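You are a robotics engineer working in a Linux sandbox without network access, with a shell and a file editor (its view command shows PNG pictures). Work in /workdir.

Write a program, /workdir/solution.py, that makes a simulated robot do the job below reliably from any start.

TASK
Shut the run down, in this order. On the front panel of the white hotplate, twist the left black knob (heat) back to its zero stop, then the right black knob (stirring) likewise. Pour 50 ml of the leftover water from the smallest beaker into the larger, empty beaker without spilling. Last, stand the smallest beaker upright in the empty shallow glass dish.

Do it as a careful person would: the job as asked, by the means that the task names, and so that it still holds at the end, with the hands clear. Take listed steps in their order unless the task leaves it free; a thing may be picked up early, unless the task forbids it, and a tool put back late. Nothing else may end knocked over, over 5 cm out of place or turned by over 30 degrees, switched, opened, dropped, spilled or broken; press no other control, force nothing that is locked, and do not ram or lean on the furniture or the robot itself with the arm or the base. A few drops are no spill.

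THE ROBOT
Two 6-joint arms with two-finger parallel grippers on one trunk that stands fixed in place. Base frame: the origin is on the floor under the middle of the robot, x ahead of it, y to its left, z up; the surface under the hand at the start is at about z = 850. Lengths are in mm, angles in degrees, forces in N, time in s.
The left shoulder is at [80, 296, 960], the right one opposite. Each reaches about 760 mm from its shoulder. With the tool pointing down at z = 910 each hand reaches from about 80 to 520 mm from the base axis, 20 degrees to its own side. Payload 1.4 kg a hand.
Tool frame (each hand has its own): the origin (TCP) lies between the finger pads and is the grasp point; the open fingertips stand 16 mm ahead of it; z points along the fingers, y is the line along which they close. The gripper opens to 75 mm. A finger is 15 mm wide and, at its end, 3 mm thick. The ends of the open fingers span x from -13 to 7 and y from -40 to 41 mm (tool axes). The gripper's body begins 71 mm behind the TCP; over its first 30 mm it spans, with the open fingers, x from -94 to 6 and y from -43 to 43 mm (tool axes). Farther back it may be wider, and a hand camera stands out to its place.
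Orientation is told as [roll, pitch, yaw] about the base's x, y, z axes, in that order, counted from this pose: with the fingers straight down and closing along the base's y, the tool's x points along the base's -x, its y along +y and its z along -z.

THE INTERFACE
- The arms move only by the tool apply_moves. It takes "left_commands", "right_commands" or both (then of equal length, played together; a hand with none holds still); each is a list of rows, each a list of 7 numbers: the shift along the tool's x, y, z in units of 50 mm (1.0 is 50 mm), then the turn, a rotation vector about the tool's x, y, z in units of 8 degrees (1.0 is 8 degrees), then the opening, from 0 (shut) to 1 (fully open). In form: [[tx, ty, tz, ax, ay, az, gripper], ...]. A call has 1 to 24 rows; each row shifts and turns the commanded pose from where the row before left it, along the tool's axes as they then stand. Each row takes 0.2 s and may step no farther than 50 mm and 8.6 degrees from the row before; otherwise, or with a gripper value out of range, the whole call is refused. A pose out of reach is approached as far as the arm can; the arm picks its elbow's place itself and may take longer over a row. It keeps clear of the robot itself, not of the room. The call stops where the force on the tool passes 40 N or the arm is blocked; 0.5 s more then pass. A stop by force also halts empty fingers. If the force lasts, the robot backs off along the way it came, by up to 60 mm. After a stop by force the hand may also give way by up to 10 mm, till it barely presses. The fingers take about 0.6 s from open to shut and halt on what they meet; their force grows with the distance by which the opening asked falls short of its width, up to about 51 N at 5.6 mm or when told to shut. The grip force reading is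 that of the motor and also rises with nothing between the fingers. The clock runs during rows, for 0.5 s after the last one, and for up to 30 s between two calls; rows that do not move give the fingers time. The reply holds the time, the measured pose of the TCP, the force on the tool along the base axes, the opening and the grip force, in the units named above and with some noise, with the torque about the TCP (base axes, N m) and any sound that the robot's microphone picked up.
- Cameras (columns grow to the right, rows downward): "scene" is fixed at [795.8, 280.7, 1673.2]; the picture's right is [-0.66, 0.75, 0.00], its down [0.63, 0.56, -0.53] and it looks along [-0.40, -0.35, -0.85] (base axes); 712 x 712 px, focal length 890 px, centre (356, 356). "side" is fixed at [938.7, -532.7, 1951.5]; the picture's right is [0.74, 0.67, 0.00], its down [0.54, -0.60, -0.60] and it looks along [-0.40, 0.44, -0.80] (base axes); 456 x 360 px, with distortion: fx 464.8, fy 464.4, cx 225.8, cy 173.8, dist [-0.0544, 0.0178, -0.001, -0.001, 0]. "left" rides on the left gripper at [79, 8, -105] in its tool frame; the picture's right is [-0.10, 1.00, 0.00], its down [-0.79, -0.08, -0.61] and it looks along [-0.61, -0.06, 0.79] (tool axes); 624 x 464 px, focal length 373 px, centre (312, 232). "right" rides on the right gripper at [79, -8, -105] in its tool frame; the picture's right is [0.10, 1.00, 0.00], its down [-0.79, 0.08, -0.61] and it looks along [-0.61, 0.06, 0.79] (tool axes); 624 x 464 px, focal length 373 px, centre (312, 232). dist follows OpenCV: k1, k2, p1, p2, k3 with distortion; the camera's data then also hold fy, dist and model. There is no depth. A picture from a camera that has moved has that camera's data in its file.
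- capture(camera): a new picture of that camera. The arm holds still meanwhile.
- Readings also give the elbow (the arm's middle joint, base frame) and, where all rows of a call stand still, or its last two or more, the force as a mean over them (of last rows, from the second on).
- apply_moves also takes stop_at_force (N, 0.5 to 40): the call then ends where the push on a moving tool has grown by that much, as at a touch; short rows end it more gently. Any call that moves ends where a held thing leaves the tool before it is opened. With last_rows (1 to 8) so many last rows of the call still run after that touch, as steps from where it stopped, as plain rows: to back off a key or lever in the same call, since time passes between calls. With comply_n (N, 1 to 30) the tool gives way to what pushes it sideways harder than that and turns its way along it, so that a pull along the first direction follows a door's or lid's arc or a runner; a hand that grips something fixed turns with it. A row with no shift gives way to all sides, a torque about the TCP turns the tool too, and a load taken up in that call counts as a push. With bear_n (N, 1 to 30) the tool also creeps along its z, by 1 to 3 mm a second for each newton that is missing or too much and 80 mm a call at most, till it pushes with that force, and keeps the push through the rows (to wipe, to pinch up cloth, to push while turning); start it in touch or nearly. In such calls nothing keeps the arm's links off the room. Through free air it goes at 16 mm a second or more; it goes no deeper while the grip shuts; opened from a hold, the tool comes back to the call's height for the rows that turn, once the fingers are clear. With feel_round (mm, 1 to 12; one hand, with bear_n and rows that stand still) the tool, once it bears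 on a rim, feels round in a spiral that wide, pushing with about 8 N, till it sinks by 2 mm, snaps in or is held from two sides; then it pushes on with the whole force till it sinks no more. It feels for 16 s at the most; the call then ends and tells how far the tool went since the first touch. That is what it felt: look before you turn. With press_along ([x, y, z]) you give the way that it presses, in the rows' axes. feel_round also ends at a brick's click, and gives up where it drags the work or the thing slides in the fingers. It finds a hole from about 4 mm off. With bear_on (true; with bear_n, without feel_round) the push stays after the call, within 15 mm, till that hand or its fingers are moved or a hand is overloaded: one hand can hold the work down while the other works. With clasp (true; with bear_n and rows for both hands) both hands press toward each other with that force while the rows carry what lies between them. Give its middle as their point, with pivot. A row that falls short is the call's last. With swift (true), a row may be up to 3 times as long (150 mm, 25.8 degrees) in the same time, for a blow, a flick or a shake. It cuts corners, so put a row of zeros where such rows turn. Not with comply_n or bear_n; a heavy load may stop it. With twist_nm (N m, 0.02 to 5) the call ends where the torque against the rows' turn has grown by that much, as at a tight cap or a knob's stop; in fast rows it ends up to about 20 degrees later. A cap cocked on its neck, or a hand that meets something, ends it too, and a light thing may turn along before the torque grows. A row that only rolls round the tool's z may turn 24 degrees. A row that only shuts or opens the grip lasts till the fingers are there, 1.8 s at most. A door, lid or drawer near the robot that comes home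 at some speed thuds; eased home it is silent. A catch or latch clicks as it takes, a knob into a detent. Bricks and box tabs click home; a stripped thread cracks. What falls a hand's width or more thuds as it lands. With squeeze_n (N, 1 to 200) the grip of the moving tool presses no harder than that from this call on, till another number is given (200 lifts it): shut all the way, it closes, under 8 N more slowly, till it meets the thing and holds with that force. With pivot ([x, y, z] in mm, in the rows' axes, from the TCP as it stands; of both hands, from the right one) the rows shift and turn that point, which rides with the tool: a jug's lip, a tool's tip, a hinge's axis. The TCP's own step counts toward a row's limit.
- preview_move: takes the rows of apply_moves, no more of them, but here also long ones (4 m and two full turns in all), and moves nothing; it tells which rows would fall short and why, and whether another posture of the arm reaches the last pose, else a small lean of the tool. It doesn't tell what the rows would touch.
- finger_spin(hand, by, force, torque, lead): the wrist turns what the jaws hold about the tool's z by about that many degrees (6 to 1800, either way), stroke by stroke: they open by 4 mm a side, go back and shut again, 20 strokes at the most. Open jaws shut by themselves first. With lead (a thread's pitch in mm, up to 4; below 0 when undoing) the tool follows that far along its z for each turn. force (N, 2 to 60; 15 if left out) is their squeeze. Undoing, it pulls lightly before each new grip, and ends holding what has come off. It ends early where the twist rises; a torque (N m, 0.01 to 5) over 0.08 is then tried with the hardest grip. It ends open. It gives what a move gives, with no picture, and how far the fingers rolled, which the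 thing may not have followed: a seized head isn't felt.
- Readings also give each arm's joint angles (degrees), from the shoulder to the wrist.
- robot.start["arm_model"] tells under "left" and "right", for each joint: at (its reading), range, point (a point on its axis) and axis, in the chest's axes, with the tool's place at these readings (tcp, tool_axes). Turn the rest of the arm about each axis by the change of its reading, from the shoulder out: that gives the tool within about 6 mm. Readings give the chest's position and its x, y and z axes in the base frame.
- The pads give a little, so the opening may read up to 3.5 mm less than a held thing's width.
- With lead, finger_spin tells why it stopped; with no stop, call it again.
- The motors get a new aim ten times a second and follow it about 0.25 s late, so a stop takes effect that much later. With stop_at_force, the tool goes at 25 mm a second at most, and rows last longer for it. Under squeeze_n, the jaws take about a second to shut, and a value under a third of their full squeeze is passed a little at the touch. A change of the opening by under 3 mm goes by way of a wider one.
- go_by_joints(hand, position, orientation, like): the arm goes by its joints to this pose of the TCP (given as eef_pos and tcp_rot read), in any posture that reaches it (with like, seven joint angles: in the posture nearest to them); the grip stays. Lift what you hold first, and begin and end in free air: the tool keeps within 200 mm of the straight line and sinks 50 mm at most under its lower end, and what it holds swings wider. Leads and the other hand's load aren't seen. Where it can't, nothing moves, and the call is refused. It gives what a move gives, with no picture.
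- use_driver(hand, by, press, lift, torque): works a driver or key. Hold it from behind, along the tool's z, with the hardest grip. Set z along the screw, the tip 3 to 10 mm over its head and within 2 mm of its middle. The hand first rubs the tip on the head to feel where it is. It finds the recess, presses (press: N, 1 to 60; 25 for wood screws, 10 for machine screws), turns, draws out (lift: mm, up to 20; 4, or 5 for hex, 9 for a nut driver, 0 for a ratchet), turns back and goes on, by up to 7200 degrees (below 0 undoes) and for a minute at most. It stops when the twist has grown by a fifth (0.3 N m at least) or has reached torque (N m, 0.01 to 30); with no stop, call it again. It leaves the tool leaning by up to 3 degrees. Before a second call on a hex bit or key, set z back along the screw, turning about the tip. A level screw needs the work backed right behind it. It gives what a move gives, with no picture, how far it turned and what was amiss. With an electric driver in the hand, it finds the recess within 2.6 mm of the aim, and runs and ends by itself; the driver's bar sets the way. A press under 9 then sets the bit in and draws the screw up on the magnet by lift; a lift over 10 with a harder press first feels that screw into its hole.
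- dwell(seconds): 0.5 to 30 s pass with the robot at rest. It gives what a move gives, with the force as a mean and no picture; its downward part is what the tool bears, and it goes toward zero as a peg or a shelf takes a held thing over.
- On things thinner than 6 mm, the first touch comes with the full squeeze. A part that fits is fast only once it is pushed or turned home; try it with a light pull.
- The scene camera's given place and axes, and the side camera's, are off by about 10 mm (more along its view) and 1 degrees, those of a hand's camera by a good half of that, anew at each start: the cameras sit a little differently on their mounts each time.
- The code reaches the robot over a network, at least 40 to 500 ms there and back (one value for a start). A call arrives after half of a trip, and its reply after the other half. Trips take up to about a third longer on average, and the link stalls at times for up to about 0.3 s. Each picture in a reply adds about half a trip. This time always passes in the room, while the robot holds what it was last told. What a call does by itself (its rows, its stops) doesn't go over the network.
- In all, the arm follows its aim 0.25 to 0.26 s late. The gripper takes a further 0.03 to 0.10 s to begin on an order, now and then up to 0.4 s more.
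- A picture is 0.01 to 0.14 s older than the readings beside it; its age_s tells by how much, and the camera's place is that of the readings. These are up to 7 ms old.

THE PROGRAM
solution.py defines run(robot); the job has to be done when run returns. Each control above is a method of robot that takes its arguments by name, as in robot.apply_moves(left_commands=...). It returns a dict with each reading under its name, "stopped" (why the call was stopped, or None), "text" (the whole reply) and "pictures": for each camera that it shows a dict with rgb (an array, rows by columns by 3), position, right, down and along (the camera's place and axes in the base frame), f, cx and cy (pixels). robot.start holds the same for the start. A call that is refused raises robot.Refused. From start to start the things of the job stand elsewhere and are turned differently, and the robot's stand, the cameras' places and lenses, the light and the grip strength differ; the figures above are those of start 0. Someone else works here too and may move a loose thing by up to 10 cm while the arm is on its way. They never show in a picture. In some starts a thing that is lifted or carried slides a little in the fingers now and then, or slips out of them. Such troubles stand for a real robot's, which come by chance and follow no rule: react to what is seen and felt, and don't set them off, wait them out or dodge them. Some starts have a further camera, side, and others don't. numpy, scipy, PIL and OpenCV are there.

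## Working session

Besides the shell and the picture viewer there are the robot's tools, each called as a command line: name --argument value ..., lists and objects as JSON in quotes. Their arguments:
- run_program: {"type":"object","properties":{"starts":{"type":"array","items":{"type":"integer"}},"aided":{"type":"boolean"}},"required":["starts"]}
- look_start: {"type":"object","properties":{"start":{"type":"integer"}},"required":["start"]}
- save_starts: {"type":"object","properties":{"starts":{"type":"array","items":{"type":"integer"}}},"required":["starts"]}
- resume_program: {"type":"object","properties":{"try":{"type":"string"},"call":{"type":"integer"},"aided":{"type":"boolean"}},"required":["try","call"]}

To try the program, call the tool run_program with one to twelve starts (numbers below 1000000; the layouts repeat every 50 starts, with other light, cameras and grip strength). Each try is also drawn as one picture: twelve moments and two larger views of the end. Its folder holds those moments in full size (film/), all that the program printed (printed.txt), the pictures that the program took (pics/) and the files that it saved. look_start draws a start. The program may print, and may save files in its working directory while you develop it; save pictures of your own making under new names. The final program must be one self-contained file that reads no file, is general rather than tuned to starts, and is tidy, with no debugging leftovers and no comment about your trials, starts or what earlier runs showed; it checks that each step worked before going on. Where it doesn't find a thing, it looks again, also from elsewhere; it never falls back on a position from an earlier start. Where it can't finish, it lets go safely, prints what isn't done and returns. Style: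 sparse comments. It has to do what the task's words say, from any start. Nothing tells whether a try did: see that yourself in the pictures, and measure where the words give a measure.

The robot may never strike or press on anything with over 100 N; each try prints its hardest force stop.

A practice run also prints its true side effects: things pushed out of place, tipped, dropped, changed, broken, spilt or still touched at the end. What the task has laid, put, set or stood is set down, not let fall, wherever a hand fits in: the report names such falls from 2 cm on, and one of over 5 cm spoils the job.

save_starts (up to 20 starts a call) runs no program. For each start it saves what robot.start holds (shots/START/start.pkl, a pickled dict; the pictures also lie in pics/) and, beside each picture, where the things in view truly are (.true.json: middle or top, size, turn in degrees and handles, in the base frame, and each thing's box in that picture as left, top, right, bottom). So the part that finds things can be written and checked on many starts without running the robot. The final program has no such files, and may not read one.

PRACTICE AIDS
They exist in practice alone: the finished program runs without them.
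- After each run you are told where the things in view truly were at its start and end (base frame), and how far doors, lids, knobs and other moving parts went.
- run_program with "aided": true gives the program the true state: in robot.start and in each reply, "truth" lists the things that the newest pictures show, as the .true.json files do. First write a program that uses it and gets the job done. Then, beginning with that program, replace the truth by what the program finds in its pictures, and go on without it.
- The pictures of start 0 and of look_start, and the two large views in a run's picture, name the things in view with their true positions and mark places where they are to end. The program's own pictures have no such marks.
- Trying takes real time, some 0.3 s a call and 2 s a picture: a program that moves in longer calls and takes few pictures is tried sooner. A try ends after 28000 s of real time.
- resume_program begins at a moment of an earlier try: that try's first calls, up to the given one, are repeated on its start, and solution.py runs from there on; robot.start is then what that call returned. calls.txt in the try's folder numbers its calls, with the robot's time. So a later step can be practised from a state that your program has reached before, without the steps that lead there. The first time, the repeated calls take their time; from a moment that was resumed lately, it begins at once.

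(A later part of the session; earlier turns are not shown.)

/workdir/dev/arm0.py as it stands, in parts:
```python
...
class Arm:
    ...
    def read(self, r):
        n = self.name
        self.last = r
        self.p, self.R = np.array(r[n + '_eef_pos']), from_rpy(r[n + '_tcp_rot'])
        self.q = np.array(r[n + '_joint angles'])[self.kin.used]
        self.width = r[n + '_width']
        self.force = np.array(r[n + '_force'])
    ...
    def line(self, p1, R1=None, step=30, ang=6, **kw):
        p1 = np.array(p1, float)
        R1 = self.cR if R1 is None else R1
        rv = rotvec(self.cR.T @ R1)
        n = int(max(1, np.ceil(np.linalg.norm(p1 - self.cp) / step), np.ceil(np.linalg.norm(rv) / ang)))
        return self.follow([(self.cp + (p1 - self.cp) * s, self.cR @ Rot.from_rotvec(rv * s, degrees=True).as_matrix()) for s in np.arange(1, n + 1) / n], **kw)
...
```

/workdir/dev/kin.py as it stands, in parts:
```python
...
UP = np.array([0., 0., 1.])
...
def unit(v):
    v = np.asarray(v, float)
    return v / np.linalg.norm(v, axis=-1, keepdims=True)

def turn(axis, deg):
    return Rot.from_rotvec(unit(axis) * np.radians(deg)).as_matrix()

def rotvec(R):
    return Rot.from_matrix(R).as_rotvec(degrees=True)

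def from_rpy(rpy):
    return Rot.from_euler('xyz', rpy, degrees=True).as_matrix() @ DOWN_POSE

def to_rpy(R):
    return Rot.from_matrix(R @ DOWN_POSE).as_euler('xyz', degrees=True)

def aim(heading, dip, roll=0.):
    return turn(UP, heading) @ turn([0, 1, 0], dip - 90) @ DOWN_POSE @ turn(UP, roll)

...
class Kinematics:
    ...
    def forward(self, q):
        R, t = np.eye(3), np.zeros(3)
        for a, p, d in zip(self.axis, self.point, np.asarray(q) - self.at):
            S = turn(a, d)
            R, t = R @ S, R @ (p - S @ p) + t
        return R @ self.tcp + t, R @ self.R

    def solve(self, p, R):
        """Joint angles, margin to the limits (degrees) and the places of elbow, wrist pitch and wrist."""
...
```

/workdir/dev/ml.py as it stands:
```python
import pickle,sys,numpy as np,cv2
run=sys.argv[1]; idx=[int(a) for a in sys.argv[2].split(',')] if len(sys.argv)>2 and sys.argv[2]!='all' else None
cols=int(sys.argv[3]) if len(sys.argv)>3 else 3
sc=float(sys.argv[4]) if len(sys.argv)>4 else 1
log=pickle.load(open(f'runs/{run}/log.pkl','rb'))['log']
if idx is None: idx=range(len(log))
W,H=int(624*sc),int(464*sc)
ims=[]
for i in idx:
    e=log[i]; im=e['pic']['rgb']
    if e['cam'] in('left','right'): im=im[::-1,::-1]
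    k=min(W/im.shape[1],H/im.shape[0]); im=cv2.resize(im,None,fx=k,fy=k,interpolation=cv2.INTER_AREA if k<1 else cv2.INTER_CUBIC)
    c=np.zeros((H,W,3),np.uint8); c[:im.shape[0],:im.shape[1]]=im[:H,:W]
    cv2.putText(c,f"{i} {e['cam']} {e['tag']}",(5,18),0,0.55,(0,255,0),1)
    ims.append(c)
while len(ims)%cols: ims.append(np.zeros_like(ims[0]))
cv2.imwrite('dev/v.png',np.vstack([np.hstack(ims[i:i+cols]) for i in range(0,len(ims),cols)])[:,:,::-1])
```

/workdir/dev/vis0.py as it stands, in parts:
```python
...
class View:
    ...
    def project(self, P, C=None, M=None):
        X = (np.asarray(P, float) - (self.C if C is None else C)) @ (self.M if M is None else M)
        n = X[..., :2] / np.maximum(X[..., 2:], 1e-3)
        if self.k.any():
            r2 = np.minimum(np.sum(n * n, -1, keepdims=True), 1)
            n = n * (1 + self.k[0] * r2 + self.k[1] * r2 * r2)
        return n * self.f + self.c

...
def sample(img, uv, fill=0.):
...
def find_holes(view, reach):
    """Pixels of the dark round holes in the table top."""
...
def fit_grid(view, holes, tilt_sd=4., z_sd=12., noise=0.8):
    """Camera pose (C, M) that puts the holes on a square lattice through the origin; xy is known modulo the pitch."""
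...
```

```bash
cd /workdir; grep -h -E "STOP|LIMIT" runs/006*/printed.txt | cut -c1-200 | head; cat > dev/t3.py <<'E'
import sys,pickle,time,glob
exec(open('dev/kin.py').read()); exec(open('dev/vis0.py').read())
np.set_printoptions(precision=1,suppress=True,linewidth=170)
out={}
for run in sorted(glob.glob('runs/006*')):
    D=pickle.load(open(f'{run}/log.pkl','rb'))
    for i,e in enumerate(D['log']):
        if e['cam']=='scene': continue
        v=View(e['pic']); h=find_holes(v,400); b=fit_grid(v,h)
        if b is None: continue
        sc,C,M,used,cov,chi=b
        out.setdefault((run,e['cam']),dict(model=D['start']['arm_model'][e['cam']],chest=D['start']['chest position'],obs=[]))['obs'].append(dict(i=i,q=e['q'],C=C,M=M,cov=cov,C0=v.C,M0=v.M,n=used.sum(),p=e['p'],R=e['R'],tag=e['tag']))
pickle.dump(out,open('dev/cal.pkl','wb'))
for k in list(out)[:2]:
    for o in out[k]['obs']: print(o['i'],o['tag'],o['n'],((o['C']-o['C0'])[:2]%25),(o['C']-o['C0'])[2].round(1),rotvec(o['M']@o['M0'].T),o['q'],o['R'].T@(o['C0']-o['p']))
E
python3 dev/t3.py
```

```text
0 up 139 [ 9.5 14.9] -2.5 [-1.2 -3.   1.2] [ 0.2 25.2 73.3 83.1 90.4 -0.3] [  79.7    7.3 -105.3]
2 fingers 0 [ 5.5 10.4] 0.0 [0. 0. 0.] [ 33.   -4.4 108.8  15.6  90.4   0.3] [  79.1    7.3 -105.4]
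3 fingers 4 [11.2  5.4] -15.8 [ 1.6 -1.4  2.9] [ 33.   -4.4 108.8  15.6  90.3   0.3] [  79.1    7.1 -105.5]
4 fingers 0 [ 7.4 23.3] 0.0 [0. 0. 0.] [ 33.   -4.4 108.8  15.6  90.2   0.3] [  79.1    7.2 -105.5]
5 cal 157 [7.4 9.5] -1.4 [-2.7 -1.9  0.1] [ 28.   11.6  82.3  53.9  93.1 -21. ] [  79.     7.2 -105.7]
6 cal 160 [ 6.8 14. ] 6.8 [-2.1 -1.2  0.4] [29.2 20.7 62.9 63.1 95.6 64. ] [  79.7    7.6 -105.7]
7 cal 166 [ 6.5 13.8] 8.4 [-2.2 -1.4  0.5] [22.6 19.9 76.  66.1 98.8 91.5] [  79.8    8.  -105.4]
8 cal 123 [ 5.2 11.4] -1.7 [-3.1 -1.5  0.2] [ 36.6   5.3  84.8  53.4  93.3 -54.1] [  78.8    7.3 -105.4]
9 cal 147 [5.5 9.1] -4.8 [-2.7 -1.1  0.7] [ 48.2  45.4  31.6  82.5  99.9 -15.6] [  78.     7.5 -106.1]
10 cal 107 [4.9 7.1] -3.8 [-2.7 -0.8  0.3] [ 53.6  23.2  66.8  55.5  99.6 -14.9] [  79.2    7.1 -105.8]
11 cal 143 [ 5.9 14.1] 5.7 [-1.9 -1.5  0. ] [ 24.6  -2.8 108.1  36.5  84.6  45.2] [  79.6    7.  -105.3]
12 cal 139 [ 6.8 10.5] 3.3 [-2.6 -1.6  0.3] [ 33.9  12.2  88.1  47.4 112.3  35. ] [  79.7    7.1 -105.9]
13 cal 142 [5.  9.7] -5.0 [-3.1 -1.3  0.1] [ 47.2  29.2  61.3  57.4 114.8 -28.6] [  78.9    7.6 -105.8]
14 cal 121 [3.7 7.2] -5.9 [-3.  -0.8 -0.3] [ 57.6  26.6  67.8  43.8 120.2 -28.6] [  78.5    7.3 -105.8]
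15 cal 151 [ 7.4 12.7] 6.0 [-2.  -1.3  0.5] [25.7 37.6 48.7 72.5 97.8 69.3] [  79.7    8.1 -105.4]
16 cal 144 [5.  8.7] -3.4 [-2.9 -1.4  0.6] [ 41.2  18.   64.1  73.8  98.2 -23.8] [  78.9    7.  -105.8]
17 cal 98 [4.4 8.4] -4.7 [-3.1 -1.  -0.1] [ 52.   10.   87.4  40.5 108.7 -35.5] [  78.9    7.5 -105.4]
18 cal 134 [ 5.9 10.4] -2.6 [-3.  -1.4  0.1] [ 37.   30.4  66.1  49.6  98.2 -37.8] [  78.8    7.7 -105.1]
19 home 150 [ 6.9 10.5] 2.8 [-2.1 -2.3  0.2] [ 18.9 -17.5 104.7  57.2  90.9   0.7] [  79.4    7.3 -105.6]
1 up 204 [ 6.2 18.3] -5.3 [ 0.3 -1.5 -2.3] [-0.2 25.2 72.7 82.8 90.4 -0.4] [  79.5   -8.  -105.7]
20 fingers 5 [ 2.  14.8] 1.2 [ 1.7  0.1 -0.6] [ 33.1  -4.  109.   15.7  90.4   0.2] [  79.2   -7.6 -105.3]
21 fingers 5 [ 1.2 23.2] 1.2 [ 1.1 -0.2 -1.2] [ 32.9  -4.  109.   15.7  90.    0.2] [  79.4   -7.8 -105. ]
22 fingers 5 [ 4.5 18.2] -0.3 [ 1.1 -0.3 -0.3] [ 32.9  -4.  108.9  15.6  90.2   0.2] [  79.1   -8.  -105. ]
23 cal 112 [ 2.4 16.9] -4.2 [ 1.1 -0.4 -1.5] [ 27.8  12.4  92.7  30.3  79.7 -37.4] [  79.1   -8.  -105. ]
24 cal 149 [ 2.6 11.7] -3.5 [ 0.7 -0.9 -2.2] [ 27.9  22.2  70.4  67.1  82.8 -64.9] [  79.2   -7.3 -105.1]
25 cal 126 [ 3.2 19.9] -7.6 [ 1.7 -0.1 -1.6] [ 52.8  18.7  76.6  46.6 113.3  -0.6] [  79.2   -8.  -105.4]
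26 cal 81 [ 1.7 13.8] -6.6 [ 1.1 -0.5 -1.7] [ 51.2   9.7  98.2  33.8  89.  -67. ] [  79.1   -7.5 -104.8]
27 cal 183 [ 9.2 22.8] -1.0 [ 1.7 -0.7 -1.6] [36.5 31.6 53.2 74.6 96.5 73.2] [  79.4   -7.9 -104.6]
28 cal 145 [ 2.9 18.2] -4.0 [ 1.1 -0.3 -1.5] [ 29.4  15.6  85.9  39.1  86.1 -24.6] [  79.6   -7.8 -104.9]
29 cal 196 [ 4.1 21.8] -4.7 [ 1.2 -0.6 -1.8] [29.4 37.5 46.6 78.3 94.2 13.8] [  79.3   -7.9 -104.8]
30 cal 145 [ 6.8 21.5] -1.0 [ 1.1 -0.  -1.5] [34.6 41.5 33.6 70.1 83.9 40.5] [  79.6   -8.  -105.1]
31 cal 99 [ 3.3 15.9] -8.1 [ 1.5 -0.1 -1.5] [ 51.6  21.8  80.7  29.6 106.2 -37.4] [  79.1   -7.5 -104.7]
32 cal 168 [ 1.6 15. ] -4.9 [ 0.7 -0.9 -2. ] [ 28.4  34.9  51.6  74.   89.5 -43.8] [  79.7   -8.  -105. ]
33 cal 142 [ 0.9 15.3] -4.9 [ 0.4 -0.7 -2.1] [ 36.6  41.1  41.   81.4  81.  -37.2] [  78.6   -7.2 -104.5]
34 cal 216 [ 8.2 22.8] -2.1 [ 1.3 -0.7 -1.7] [25.1 21.9 65.6 75.7 91.1 43.5] [  79.5   -8.4 -104.7]
35 cal 192 [ 3.5 20. ] -5.2 [ 1.  -0.5 -2.1] [35.  31.1 58.  71.  92.5  1.3] [  79.9   -7.3 -105.1]
36 cal 90 [ 6.3 21. ] 3.3 [ 1.3  0.2 -0.7] [28.2 17.9 91.4 18.2 77.8 49.7] [  79.6   -8.3 -105. ]
37 home 161 [ 7.5 19.5] -3.0 [ 1.3 -1.5 -1.5] [ -0.4 -20.4 106.6  58.2  90.    0. ] [  79.4   -8.  -104.7]
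```

```bash
cd /workdir; cat > dev/t4.py <<'E'
import sys,pickle,time,glob
exec(open('dev/kin.py').read()); exec(open('dev/vis0.py').read())
np.set_printoptions(precision=2,suppress=True,linewidth=190)
out=pickle.load(open('dev/cal.pkl','rb'))
def chain(K,q):
    R,t=np.eye(3),np.zeros(3); ax=[];pt=[]
    for a,p,d in zip(K.axis,K.point,q-K.at):
        ax.append(R@a); pt.append(R@p+t)
        S=turn(a,d); R,t=R@S,R@(p-S@p)+t
    return np.array(ax),np.array(pt),R@K.tcp+t,R@K.R
def torques(K,q):
    ax,pt,p,R=chain(K,q)
    w=p+R@K.wrist
    masses=[((pt[1]+pt[2])/2,1.2,1),((pt[2]+pt[3])/2,1.0,2),((pt[3]+w)/2,0.45,3),(p+R@[-44,0,-140],0.4,4),(p+R@[-44,0,-80],0.6,5)]
    tau=np.zeros(6)
    for c,m,j in masses:
        for i in range(j+1): tau[i]+=ax[i]@np.cross(c-pt[i],[0,0,-9.81*m])/1000
    return tau
for mode in ('offs','offs+sag'):
  print(mode)
  for k,d in out.items():
    K=Kinematics(d['model'],np.array(d['chest']))
    obs=[o for o in d['obs'] if o['n']>40]
    t0=np.mean([o['R'].T@(o['C0']-o['p']) for o in obs],0); M0=Rot.from_matrix([o['R'].T@o['M0'] for o in obs]).mean().as_matrix()
    ref=((obs[1]['C']-obs[1]['C0'])[:2]+12.5)%25-12.5
    for o in obs:
        R=o['M0']@M0.T; p=o['C0']-R@t0
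        o['qq']=K.solve(p,R)[0]; o['tau']=torques(K,o['qq'])
        dd=(o['C']-o['C0'])[:2]; o['Cu']=o['C0']+np.r_[ref+(dd-ref+12.5)%25-12.5,(o['C']-o['C0'])[2]]
    def res(x,raw=False):
        r=[]
        for o in obs:
            q=o['qq']+x[:6]+(x[14:20]*o['tau'] if mode!='offs' else 0)
            p,R=K.forward(q)
            C=p+R@(t0+x[6:9])+[x[12],x[13],0]; M=R@Rot.from_rotvec(x[9:12],degrees=True).as_matrix()@M0
            e=o['Cu']-C; e[:2]=(e[:2]+12.5)%25-12.5 if wrapit else e[:2]
            r.append(np.r_[e,rotvec(o['M']@M.T)])
        r=np.array(r)
        if raw: return r
        return np.r_[(r/[.7,.7,.7,.15,.15,.15]).ravel(),x[:6]/2,x[6:9]/8,x[9:12]/0.6,x[12:14]/50,x[14:20]/1]
    wrapit=False; s=least_squares(res,np.zeros(20),loss='soft_l1'); wrapit=True; s=least_squares(res,s.x)
    x=s.x
    print(k[0][5:],k[1],'dq',x[:6],'t',x[6:9].round(1),'r',x[9:12],'org',(x[12:14]%25).round(1),'sag',x[15:20],'rms',np.sqrt((res(x,True)**2).mean(0)))
print(t0,M0.T, np.array([o['tau'] for o in obs]).mean(0), np.array([o['tau'] for o in obs]).std(0))
E
python3 dev/t4.py
```

```text
offs
006_start12 left dq [-0.75  0.71 -0.14 -3.06 -1.87  0.31] t [-1.  -0.7 -5. ] r [-0.61 -0.23 -0.02] org [23.7 14.7] sag [0. 0. 0. 0. 0.] rms [0.82 0.83 1.33 0.17 0.14 0.13]
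006_start12 right dq [-0.3   0.38 -0.12 -1.72 -0.03  1.5 ] t [2.3 3.1 0.5] r [0.05 0.49 0.1 ] org [ 2.2 14. ] sag [0. 0. 0. 0. 0.] rms [0.69 0.66 0.85 0.22 0.21 0.19]
006_start17 left dq [-0.47  0.32  0.47  1.49 -1.45 -0.34] t [8.4 4.3 0.5] r [-0.03 -0.07 -0.01] org [20.  15.1] sag [0. 0. 0. 0. 0.] rms [0.99 0.83 1.37 0.23 0.24 0.21]
006_start17 right dq [ 0.29  0.01  0.25 -0.42  1.15 -2.35] t [ 1.2  3.2 -2.4] r [-0.29  0.42 -0.25] org [ 9.6 15.5] sag [0. 0. 0. 0. 0.] rms [0.63 0.78 0.53 0.18 0.16 0.15]
006_start33 left dq [-0.39  0.04  1.06  0.2  -0.72  3.44] t [-1.9  1.7  2.9] r [-0.4   0.11 -0.33] org [14.6 15. ] sag [0. 0. 0. 0. 0.] rms [0.67 0.75 0.91 0.19 0.15 0.16]
006_start33 right dq [-0.48  0.1   0.29  0.15 -0.87 -0.84] t [0.5 0.5 0.4] r [-0.16 -0.02 -0.08] org [11.5 13.1] sag [0. 0. 0. 0. 0.] rms [0.74 0.6  0.43 0.11 0.16 0.18]
006_start4 left dq [ 0.36  0.43 -0.14 -3.85  2.08 -0.35] t [ 6.3 -5.1 -9.6] r [ 0.63 -0.31  0.1 ] org [20.3  8.7] sag [0. 0. 0. 0. 0.] rms [0.88 0.79 1.24 0.18 0.14 0.18]
006_start4 right dq [ 0.26 -0.09  0.46  0.39  1.96 -0.27] t [ 3.5 -3.2 -5.3] r [-0.36 -0.08  0.01] org [13.6 15.7] sag [0. 0. 0. 0. 0.] rms [0.63 0.69 0.46 0.17 0.19 0.14]
offs+sag
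006_start12 left dq [-0.59  0.18 -3.01 -2.63 -1.81  0.43] t [-1.1 -0.6 -3.3] r [-0.62 -0.21 -0.03] org [24.  15.4] sag [ 0.05  0.5  -0.22 -0.18 -0.  ] rms [0.73 0.74 1.23 0.17 0.12 0.13]
006_start12 right dq [-0.23 -0.32 -1.96 -1.55 -0.02  1.56] t [2.3 3.2 2.3] r [0.09 0.52 0.1 ] org [ 2.5 13.5] sag [ 0.06  0.31  0.21  0.49 -0.  ] rms [0.68 0.64 0.84 0.19 0.13 0.19]
006_start17 left dq [-0.45 -0.27  0.86  1.38 -1.42 -0.33] t [8.4 4.3 2. ] r [-0.   -0.19 -0.02] org [20.8 14.7] sag [ 0.04 -0.07  0.65  1.64  0.01] rms [0.91 0.81 1.33 0.16 0.18 0.2 ]
006_start17 right dq [ 0.3  -0.49 -0.74 -0.58  1.15 -2.34] t [ 1.3  3.3 -1.3] r [-0.31  0.45 -0.25] org [ 9.9 15.7] sag [0.04 0.17 0.44 0.53 0.  ] rms [0.63 0.68 0.46 0.14 0.08 0.15]
006_start33 left dq [-0.44 -0.25 -1.03  0.26 -0.78  3.4 ] t [-1.9  1.7  3.9] r [-0.4   0.12 -0.33] org [14.4 14.8] sag [0.03 0.36 0.17 0.72 0.  ] rms [0.66 0.73 0.93 0.14 0.09 0.16]
006_start33 right dq [-0.41 -0.36 -0.76  0.19 -0.83 -0.78] t [0.5 0.4 1.7] r [-0.17 -0.01 -0.08] org [11.8 12.9] sag [ 0.04  0.18  0.25  0.02 -0.  ] rms [0.66 0.56 0.39 0.11 0.1  0.18]
006_start4 left dq [ 0.56 -0.37 -2.61 -3.56  2.22 -0.2 ] t [ 6.2 -4.7 -8.2] r [ 0.59 -0.25  0.08] org [21.1  9.2] sag [ 0.07  0.46 -0.16  0.52 -0.  ] rms [0.74 0.64 1.09 0.15 0.15 0.16]
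006_start4 right dq [ 0.31 -0.65  0.13  0.21  1.96 -0.24] t [ 3.7 -3.3 -4.1] r [-0.33 -0.04  0.01] org [14.1 15.8] sag [ 0.05  0.06  0.5  -0.08  0.  ] rms [0.6  0.63 0.47 0.16 0.12 0.14]
[  79.11   -7.51 -104.77] [[ 0.1   1.   -0.  ]
 [-0.79  0.08 -0.61]
 [-0.61  0.06  0.79]] [ 0.    7.59  5.41  0.78 -0.03 -0.  ] [0.   1.76 0.4  0.28 0.08 0.  ]
```

```bash
cd /workdir; python3 dev/ml.py 006_start12 2,3,4,20,21,22
```

```text
(no output)
```

View /workdir/dev/v.png

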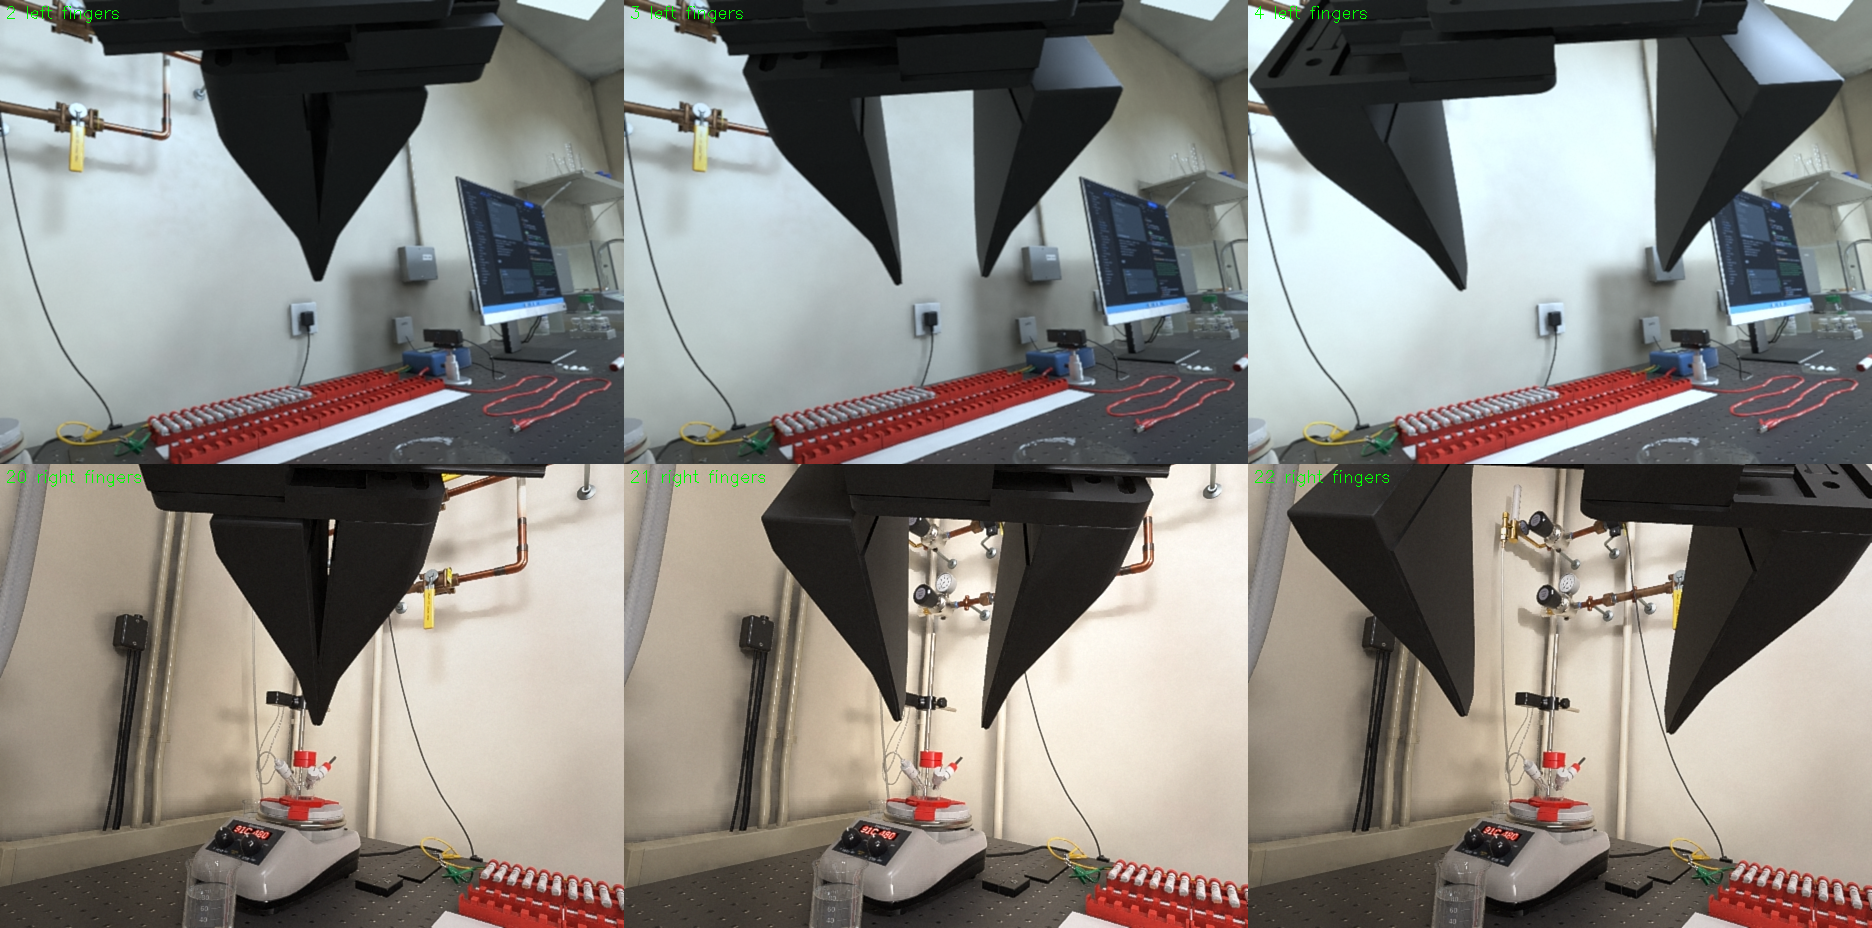

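```bash
cd /workdir; cat > dev/t5.py <<'E'
import sys,pickle,time,glob
exec(open('dev/kin.py').read()); exec(open('dev/vis0.py').read())
np.set_printoptions(precision=1,suppress=True,linewidth=190)
cams=[]
for run in sorted(glob.glob('runs/006*')):
    D=pickle.load(open(f'{run}/log.pkl','rb'))
    for h in('left','right'):
        st=D['start']; v0=View(st['pictures'][h]); R=from_rpy(st[h+'_tcp_rot'])
        t0=R.T@(v0.C-st[h+'_eef_pos']); M0=R.T@v0.M
        vs=[(View(e['pic']),e['width']) for e in D['log'] if e['cam']==h and e['tag']=='fingers']
        cams.append(dict(name=run[9:]+h,t0=t0,M0=M0,vs=vs)); print(run,h,t0,[w for _,w in vs])
c=[c for c in cams if c['name']=='start12left'][0]
def back(u,v,d,w):
    P=c['t0']+c['M0']@np.array([(623-u-311.5)/373.1*d,(463-v-231.5)/373.1*d,d]); return [P[0],abs(P[1])-w/2,P[2]]
outer=np.array([back(424,270,138,75),back(452,232,121.6,75),back(587,110,86,75)])
inner=np.array([back(410,262,150,75),back(408,180,146,75),back(410,100,144,75)])
V=np.vstack([outer,inner]); print(V)
SEG=[(0,1,1),(1,2,1),(3,4,-1),(4,5,-1)]
def model(V,w):
    P=[];T=[];S=[]
    for sg in(1,-1):
        for a,b,side in SEG:
            if side<0 and w<10: continue
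            s=np.linspace(0.08,0.92,12)[:,None]
            Q=V[a]*(1-s)+V[b]*s; Q=Q*[1,sg,1]+[0,sg*w/2,0]
            P.append(Q);T.append(np.tile((V[b]-V[a])*[1,sg,1],(12,1)));S+= [side*sg]*12
    return np.vstack(P),unit(np.vstack(T)),np.array(S)
def proj(c,x,v,P): return v.project(P,c['t0']+x[:3],Rot.from_rotvec(x[3:],degrees=True).as_matrix()@c['M0'])
X=np.zeros((len(cams),6))
for ci,c in enumerate(cams):
    best=(-1e9,None)
    G=np.stack(np.meshgrid(np.arange(-12,13,1.),np.arange(-12,13,1.),np.arange(-30,31,2.)),-1).reshape(-1,3)@c['M0'].T
    sc=0
    for v,w in c['vs']:
        P,T,S=model(V,w); gx=cv2.Sobel(cv2.GaussianBlur(np.log(v.gray+15),(0,0),2),cv2.CV_32F,1,0)
        sc=sc+(np.clip(sample(gx,v.project(P[None]-G[:,None],c['t0'],c['M0']))*S,-.5,.5)).sum(1)
    X[ci,:3]=G[np.argmax(sc)]
for it,rad in enumerate((10,6,4,3,2,2)):
    obs=[]
    for ci,c in enumerate(cams):
        for v,w in c['vs']:
            P,T,S=model(V,w); uv=proj(c,X[ci],v,P); t=unit(proj(c,X[ci],v,P+T)-uv); n=np.c_[t[:,1],-t[:,0]]; n*=np.sign(n[:,:1])*S[:,None]
            o=np.arange(-rad,rad+.01,0.25); g=cv2.GaussianBlur(v.gray,(0,0),0.8)
            pr=sample(g,uv[:,None]+n[:,None]*(o[:,None]+.5))-sample(g,uv[:,None]+n[:,None]*(o[:,None]-.5))
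            k=pr.argmax(1); ok=(pr.max(1)>8)&(k>0)&(k<len(o)-1)
            obs.append((ci,v,w,uv+n*o[k][:,None],n,ok))
    def res(z):
        V_=z[:18].reshape(6,3); X_=z[18:].reshape(-1,6); r=[]
        for ci,v,w,e,n,ok in obs: r.append((np.sum((proj(cams[ci],X_[ci],v,model(V_,w)[0])-e)*n,1)/0.4)[ok])
        return np.concatenate(r+[(X_/[6,6,6,.5,.5,.5]).ravel(),(V_-V).ravel()/3])
    s=least_squares(res,np.r_[V.ravel(),X.ravel()],loss='cauchy'); V=s.x[:18].reshape(6,3); X=s.x[18:].reshape(-1,6)
    print(it,np.median(np.abs(s.fun))*.4)
print(V)
for c,x in zip(cams,X): print(c['name'],x[:3],x[3:].round(2).tolist())
ims=[]
for ci in(0,3):
    for v,w in cams[ci]['vs']:
        im=v.rgb.copy()
        for u in proj(cams[ci],X[ci],v,model(V,w)[0]): cv2.circle(im,tuple(np.round(u).astype(int)),1,(0,255,0),-1)
        ims.append(im[::-1,::-1][:330])
cv2.imwrite('dev/v.png',np.vstack([np.hstack(ims[:3]),np.hstack(ims[3:6])])[:,:,::-1])
E
python3 dev/t5.py
```

```text
runs/006_start12 left [  80.2    7.5 -105.3] [0.0, 29.9, 75.0]
runs/006_start12 right [  79.6   -7.9 -104.7] [0.0, 29.9, 75.0]
runs/006_start17 left [  79.8    7.6 -105.2] [0.0, 30.0, 75.0]
runs/006_start17 right [  79.    -8.  -105.1] [0.0, 30.0, 74.7]
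runs/006_start33 left [  78.5    8.2 -105.4] [0.0, 30.0, 75.0]
runs/006_start33 right [  79.    -7.5 -104.9] [0.0, 30.0, 74.9]
runs/006_start4 left [  79.1    8.6 -105.7] [0.0, 30.0, 74.8]
runs/006_start4 right [  79.4   -7.4 -104.8] [0.0, 30.0, 74.8]
[[ 11.2   3.2  12.6]
 [ 10.6   7.5  -9. ]
 [ 11.8  25.3 -54.4]
 [  2.2   2.1  20.8]
 [-21.1   2.5  -2.2]
 [-43.9   5.  -22.5]]
0 0.23566828873642126
1 0.2382984156814283
2 0.24566829874456309
3 0.21231307945366568
4 0.15461266777273774
5 0.19607986297673313
[[  4.2   2.8  15. ]
 [  4.3   7.6 -11.7]
 [  4.6  25.6 -55.2]
 [  0.4   0.4  22.5]
 [-16.9  -0.1   4.4]
 [-43.3   1.8 -24.7]]
start12left [-4.4  0.9 -2. ] [-0.36, -0.13, 0.16]
start12right [0.7 2.3 2.1] [0.14, 0.4, 0.01]
start17left [5.5 4.9 0.8] [0.02, -0.29, 0.05]
start17right [ 0.6  2.7 -1.4] [-0.33, 0.22, -0.17]
start33left [-2.4  2.4  4.7] [-0.31, 0.12, -0.22]
start33right [-0.4 -1.3  1.6] [-0.19, 0.06, -0.28]
start4left [ 3.9 -5.7 -7.1] [0.72, -0.04, -0.23]
start4right [ 2.6 -5.1 -4.4] [-0.17, -0.24, -0.55]
```

View /workdir/dev/v.png

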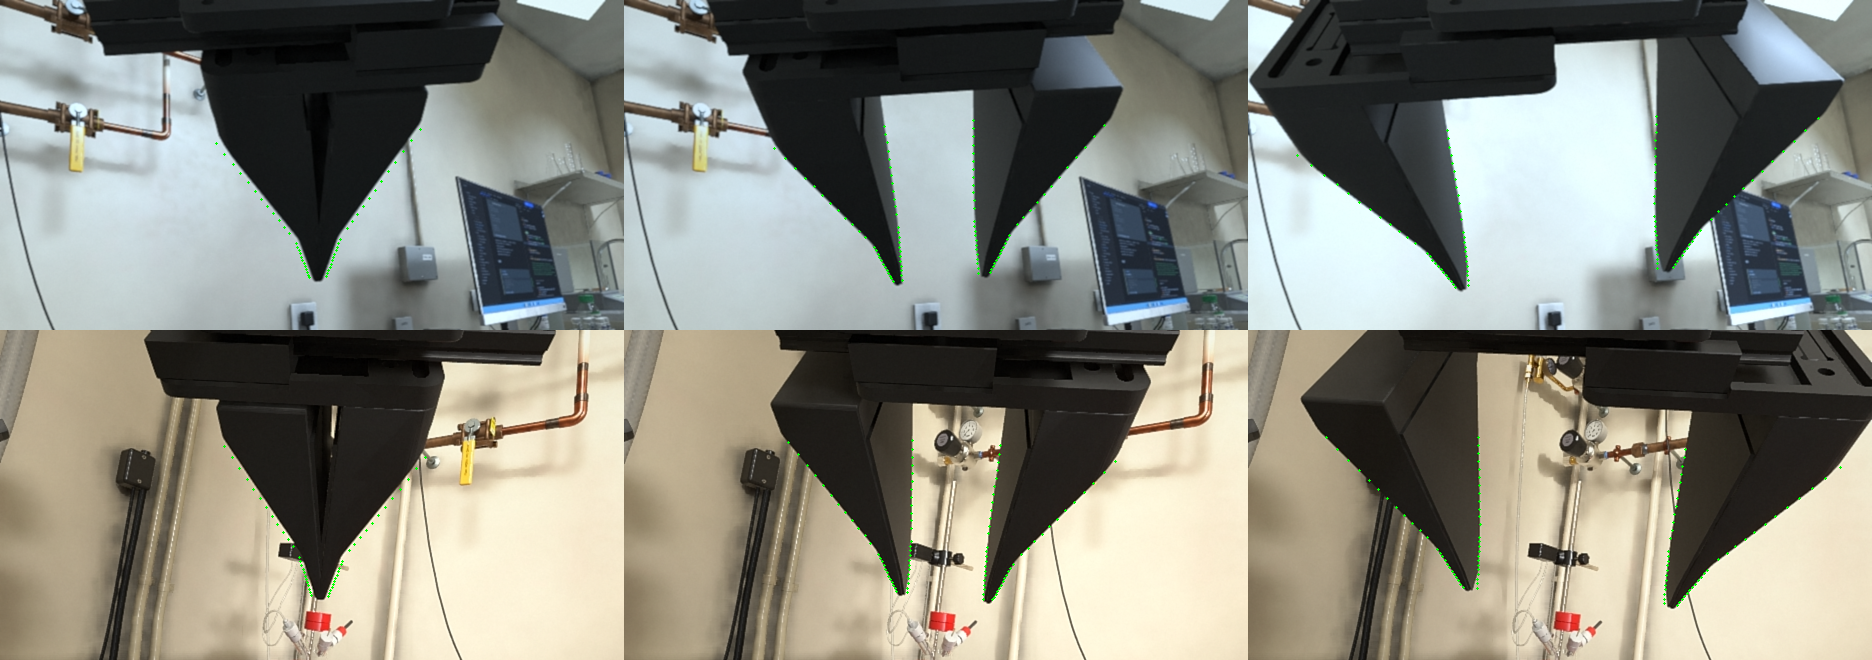

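```bash
cd /workdir; cat > dev/t6.py <<'E'
import sys,pickle,time,glob
exec(open('dev/kin.py').read()); exec(open('dev/vis0.py').read())
np.set_printoptions(precision=1,suppress=True,linewidth=190)
D=pickle.load(open('runs/004_start0/log.pkl','rb'))
n=np.array([-np.sin(np.radians(35)),0,np.cos(np.radians(35))]); up=np.array([n[2],0,-n[0]]); rt=np.array([0,-1.,0])
O=np.array([669,115,915.])
ims=[]
for i in (6,2):
    v=View(D['log'][i]['pic']); b=fit_grid(v,find_holes(v,400)); dC=b[1]-v.C; dC[:2]=(dC[:2]-[12,14]+12.5)%25-12.5
    v.C=v.C+dC; v.M=b[2]; print(v.C)
    a,bb=np.meshgrid(np.arange(-70,70,1/6),np.arange(50,-40,-1/6))
    for h in (0,17):
        im=sample(v.rgb,v.project(O+a[...,None]*rt+bb[...,None]*up+h*n))
        im=(255*(im/255.)**0.6).astype(np.uint8)
        for k in range(-60,61,10): cv2.line(im,(int((k+70)*6),0),(int((k+70)*6),8),(0,255,0),1); cv2.putText(im,str(k),(int((k+70)*6)-8,22),0,0.4,(0,255,0))
        for k in range(-30,50,10): cv2.line(im,(0,int((50-k)*6)),(8,int((50-k)*6)),(0,255,0),1); cv2.putText(im,str(k),(10,int((50-k)*6)+4),0,0.4,(0,255,0))
        for k in(-23,23): cv2.drawMarker(im,(int((k+70)*6),300),(0,255,255),0,10)
        ims.append(im)
cv2.imwrite('dev/v.png',np.vstack([np.hstack(ims[:2]),np.hstack(ims[2:])])[:,:,::-1])
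E
python3 dev/t6.py
```

```text
[ 465.4  141.4 1042.4]
[ 336.1  215.9 1130.1]
```

View /workdir/dev/v.png

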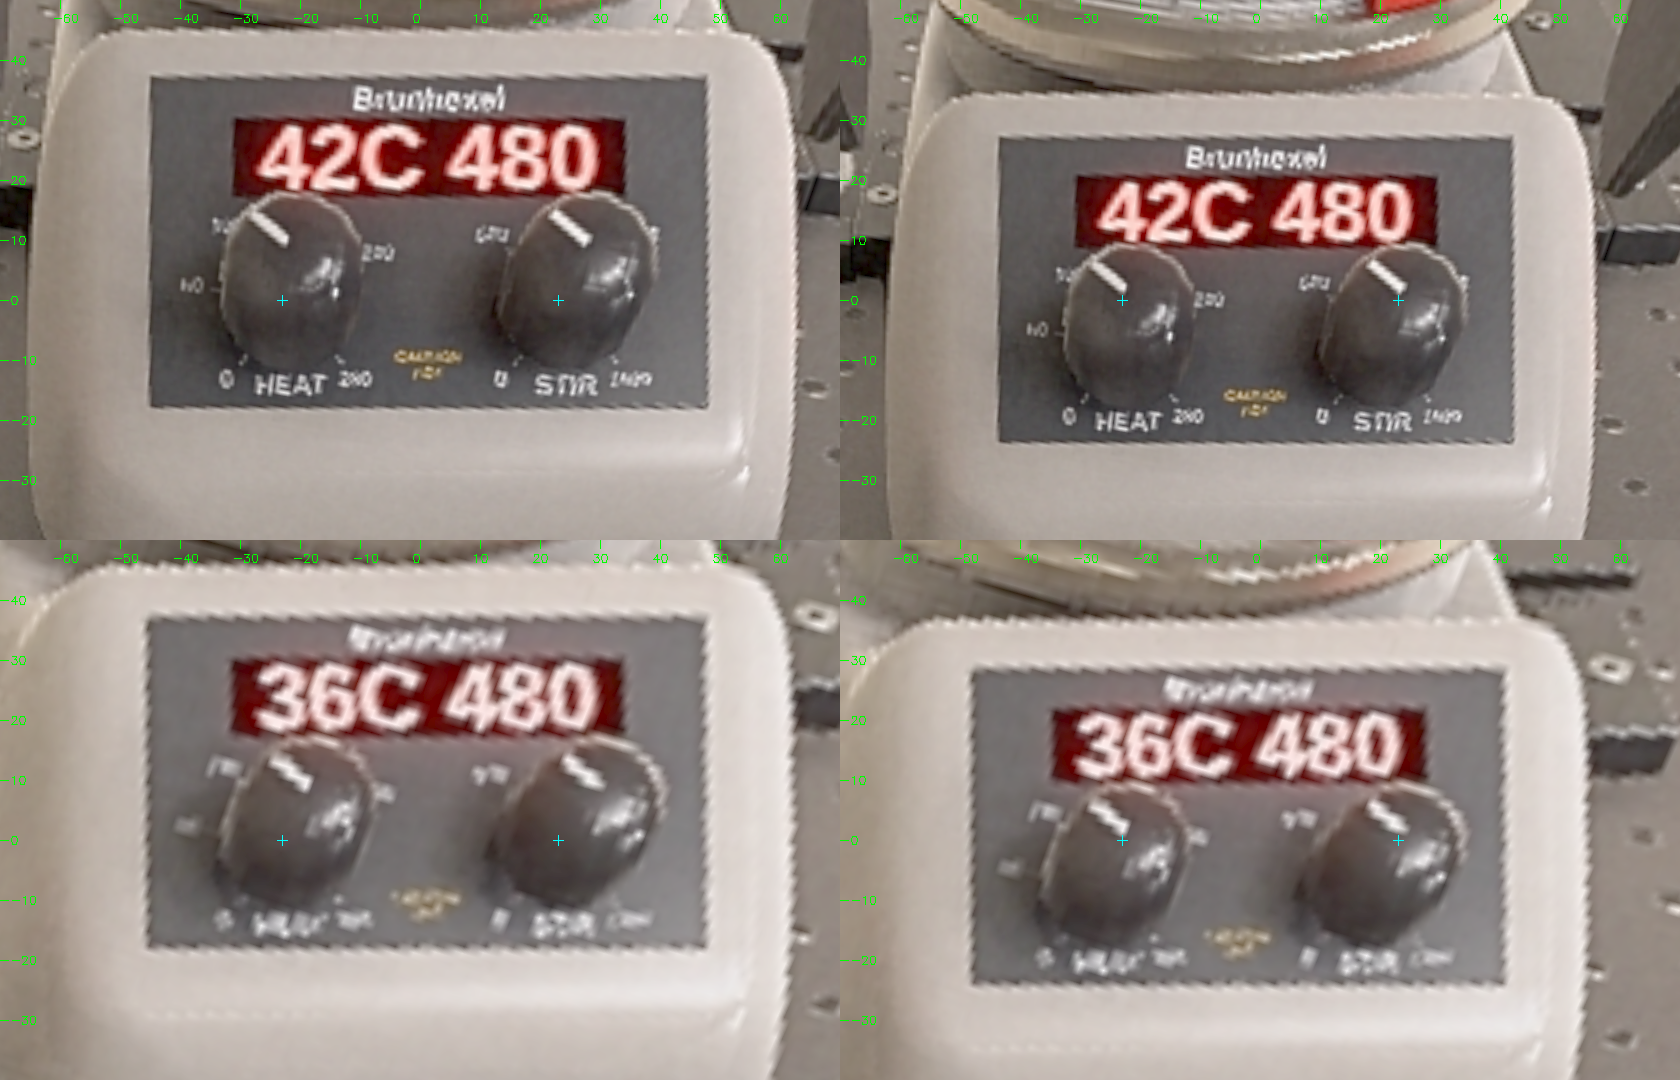

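```bash
cd /workdir; cat > dev/t7.py <<'E'
import sys,pickle,glob,json
exec(open('dev/kin.py').read())
np.set_printoptions(precision=1,suppress=True,linewidth=190)
d=pickle.load(open('shots/0/start.pkl','rb'))
K={h:Kinematics(d['arm_model'][h],np.array(d['chest position'])) for h in('left','right')}
R0=aim(0,55); n=-R0[:,2]
rolls=np.arange(-105,106,15)
for piv in ([719,92,915],[719,192,915],[669,92,915],[669,192,915],[619,142,915]):
    print(piv,'roll',rolls)
    for b in (0,10,20,25,30,35):
        m=[K['left'].solve(piv+n*20,R0@turn(UP,r)@turn([0,1,0],-b))[1] for r in rolls]
        print('  beta',b,np.round(m).astype(int))
print(to_rpy(R0@turn([0,1,0],-20)))
def ok(h,p,z,dip=42):
    hd=np.degrees(np.arctan2(p[1]-K[h].point[0][1],p[0]-60))
    return K[h].solve([p[0],p[1],z],aim(hd,dip))[1]
for s in range(40):
    T={}
    for f in glob.glob(f'shots/{s}/pics/*.true.json'):
        for t in json.load(open(f))['things']: T.setdefault(t['name'],t)
    sb,mb,pd=[T[k]['centre'] for k in('small beaker','medium beaker','petri dish')]
    print(s,[(h[0],[int(ok(h,sb,892)),int(ok(h,mb,1000)),int(ok(h,pd,910))]) for h in K],end=' | ' if s%2==0 else '\n')
E
python3 dev/t7.py
```

```text
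[719, 92, 915] roll [-105  -90  -75  -60  -45  -30  -15    0   15   30   45   60   75   90  105]
  beta 0 [-15 -25 -36 -47 -58 -67 -74 -79 -82 -82 -79 -73 -66 -56 -46]
  beta 10 [-37 -37 -37 -37 -38 -38 -39 -39 -40 -40 -40 -40 -40 -40 -39]
  beta 20 [-63 -53 -42 -31 -20 -11  -5  -1   0  -1  -4  -9 -17 -26 -36]
  beta 25 [-78 -63 -46 -28 -12   1  10  17  19  18  13   5  -7 -21 -36]
  beta 30 [-94 -74 -51 -27  -5  12  25  33  36  35  29  18   2 -16 -37]
  beta 35 [-110  -87  -58  -27    1   23   38   48   52   50   43   30   11  -13  -39]
[719, 192, 915] roll [-105  -90  -75  -60  -45  -30  -15    0   15   30   45   60   75   90  105]
  beta 0 [  6  -5 -16 -27 -36 -44 -50 -54 -54 -52 -48 -41 -32 -22 -11]
  beta 10 [-10 -10 -10 -10 -11 -11 -12 -12 -12 -12 -12 -12 -12 -11 -11]
  beta 20 [-29 -19  -8   3  12  19  25  27  27  25  21  14   6  -4 -15]
  beta 25 [-41 -25  -8   8  23  34  41  45  46  43  36  26  13  -2 -18]
  beta 30 [-54 -33 -10  13  32  47  57  62  63  59  50  37  19  -1 -23]
  beta 35 [-68 -41 -12  17  41  58  67  72  72  72  63  47  25  -1 -29]
[669, 92, 915] roll [-105  -90  -75  -60  -45  -30  -15    0   15   30   45   60   75   90  105]
  beta 0 [ -2  13   8  -3 -13 -23 -30 -36 -38 -38 -36 -31 -23 -14  -4]
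  beta 10 [-6  7  6  6  6  5  5  4  4  4  3  3  4  4  4]
  beta 20 [-21 -11   0  12  23  32  38  43  44  44  41  35  28  19   8]
  beta 25 [-36 -22  -5  13  30  44  54  61  63  62  58  50  38  24   9]
  beta 30 [-53 -34 -11  14  37  51  58  66  75  75  74  63  48  29   8]
  beta 35 [-70 -47 -18  13  41  47  55  65  72  75  76  73  57  33   7]
[669, 192, 915] roll [-105  -90  -75  -60  -45  -30  -15    0   15   30   45   60   75   90  105]
  beta 0 [ 7 22 30 20 10  2 -4 -8 -9 -7 -2  4 13 23 27]
  beta 10 [ 3 19 35 36 35 35 34 34 34 34 34 34 34 35 24]
  beta 20 [-1 15 32 48 58 65 71 73 74 72 67 61 52 37 21]
  beta 25 [-4 13 31 48 59 64 70 77 80 80 78 67 52 36 20]
  beta 30 [-10  10  29  48  54  60  68  76  77  80  75  67  51  34  18]
  beta 35 [-24   2  27  44  49  56  65  67  67  71  71  64  51  33  16]
[619, 142, 915] roll [-105  -90  -75  -60  -45  -30  -15    0   15   30   45   60   75   90  105]
  beta 0 [ 1 16 31 46 45 36 29 24 22 23 26 32 40 48 33]
  beta 10 [-3 13 28 44 58 60 61 62 63 62 61 60 58 45 30]
  beta 20 [-9  8 25 42 59 62 67 72 77 82 79 72 57 43 27]
  beta 25 [-12   5  23  42  53  58  64  70  78  80  82  72  57  41  26]
  beta 30 [-16   2  21  41  48  54  61  69  73  74  77  72  56  40  24]
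  beta 35 [-20  -3  18  39  43  49  58  64  63  66  72  70  56  39  22]
[  0. -55.   0.]
0 [('l', [29, -102, 77]), ('r', [60, 65, 77])] | 1 [('l', [29, -156, 57]), ('r', [80, 58, 75])]
2 [('l', [67, -64, 48]), ('r', [61, 66, 18])] | 3 [('l', [62, -11, 36]), ('r', [50, 61, 12])]
4 [('l', [78, -31, 45]), ('r', [81, 66, 64])] | 5 [('l', [78, -80, 60]), ('r', [79, 51, -11])]
6 [('l', [73, -75, 58]), ('r', [75, 59, 78])] | 7 [('l', [79, -72, 67]), ('r', [61, 66, -4])]
8 [('l', [28, -93, 75]), ('r', [-35, 56, -111])] | 9 [('l', [67, -25, 76]), ('r', [71, 65, -37])]
10 [('l', [73, -8, 63]), ('r', [65, 60, -10])] | 11 [('l', [79, -73, 76]), ('r', [78, 65, 62])]
12 [('l', [81, 56, 39]), ('r', [-37, 65, 63])] | 13 [('l', [40, -124, 47]), ('r', [79, 60, 69])]
14 [('l', [74, -115, 64]), ('r', [71, 53, 28])] | 15 [('l', [74, 24, 48]), ('r', [59, 64, 26])]
16 [('l', [67, 14, 78]), ('r', [80, 66, 60])] | 17 [('l', [81, 44, 48]), ('r', [81, 65, 76])]
18 [('l', [78, 54, 53]), ('r', [2, 65, 70])] | 19 [('l', [80, -121, 33]), ('r', [-5, 62, 61])]
20 [('l', [76, -42, 49]), ('r', [-22, 51, 8])] | 21 [('l', [81, -111, 62]), ('r', [76, 64, 46])]
22 [('l', [23, -43, 64]), ('r', [80, 65, 54])] | 23 [('l', [45, -114, 57]), ('r', [54, 65, 68])]
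24 [('l', [32, -95, 77]), ('r', [74, 61, 13])] | 25 [('l', [80, 8, 38]), ('r', [61, 57, 69])]
26 [('l', [47, 2, 63]), ('r', [57, 38, 69])] | 27 [('l', [65, -41, 49]), ('r', [-30, 0, 76])]
28 [('l', [80, -96, 76]), ('r', [30, 66, 64])] | 29 [('l', [23, -28, 74]), ('r', [9, 60, -37])]
30 [('l', [82, -31, 76]), ('r', [64, 65, 16])] | 31 [('l', [68, -29, 54]), ('r', [68, 62, 72])]
32 [('l', [58, -125, 42]), ('r', [36, 60, 35])] | 33 [('l', [79, -32, 77]), ('r', [15, 62, 78])]
34 [('l', [76, 20, 64]), ('r', [79, 65, 68])] | 35 [('l', [7, 8, 80]), ('r', [39, 62, -77])]
36 [('l', [79, -14, 61]), ('r', [33, 66, 80])] | 37 [('l', [78, -68, 57]), ('r', [26, 65, 63])]
38 [('l', [80, -66, 43]), ('r', [75, 60, 76])] | 39 [('l', [56, -102, 60]), ('r', [61, 60, 74])]
```

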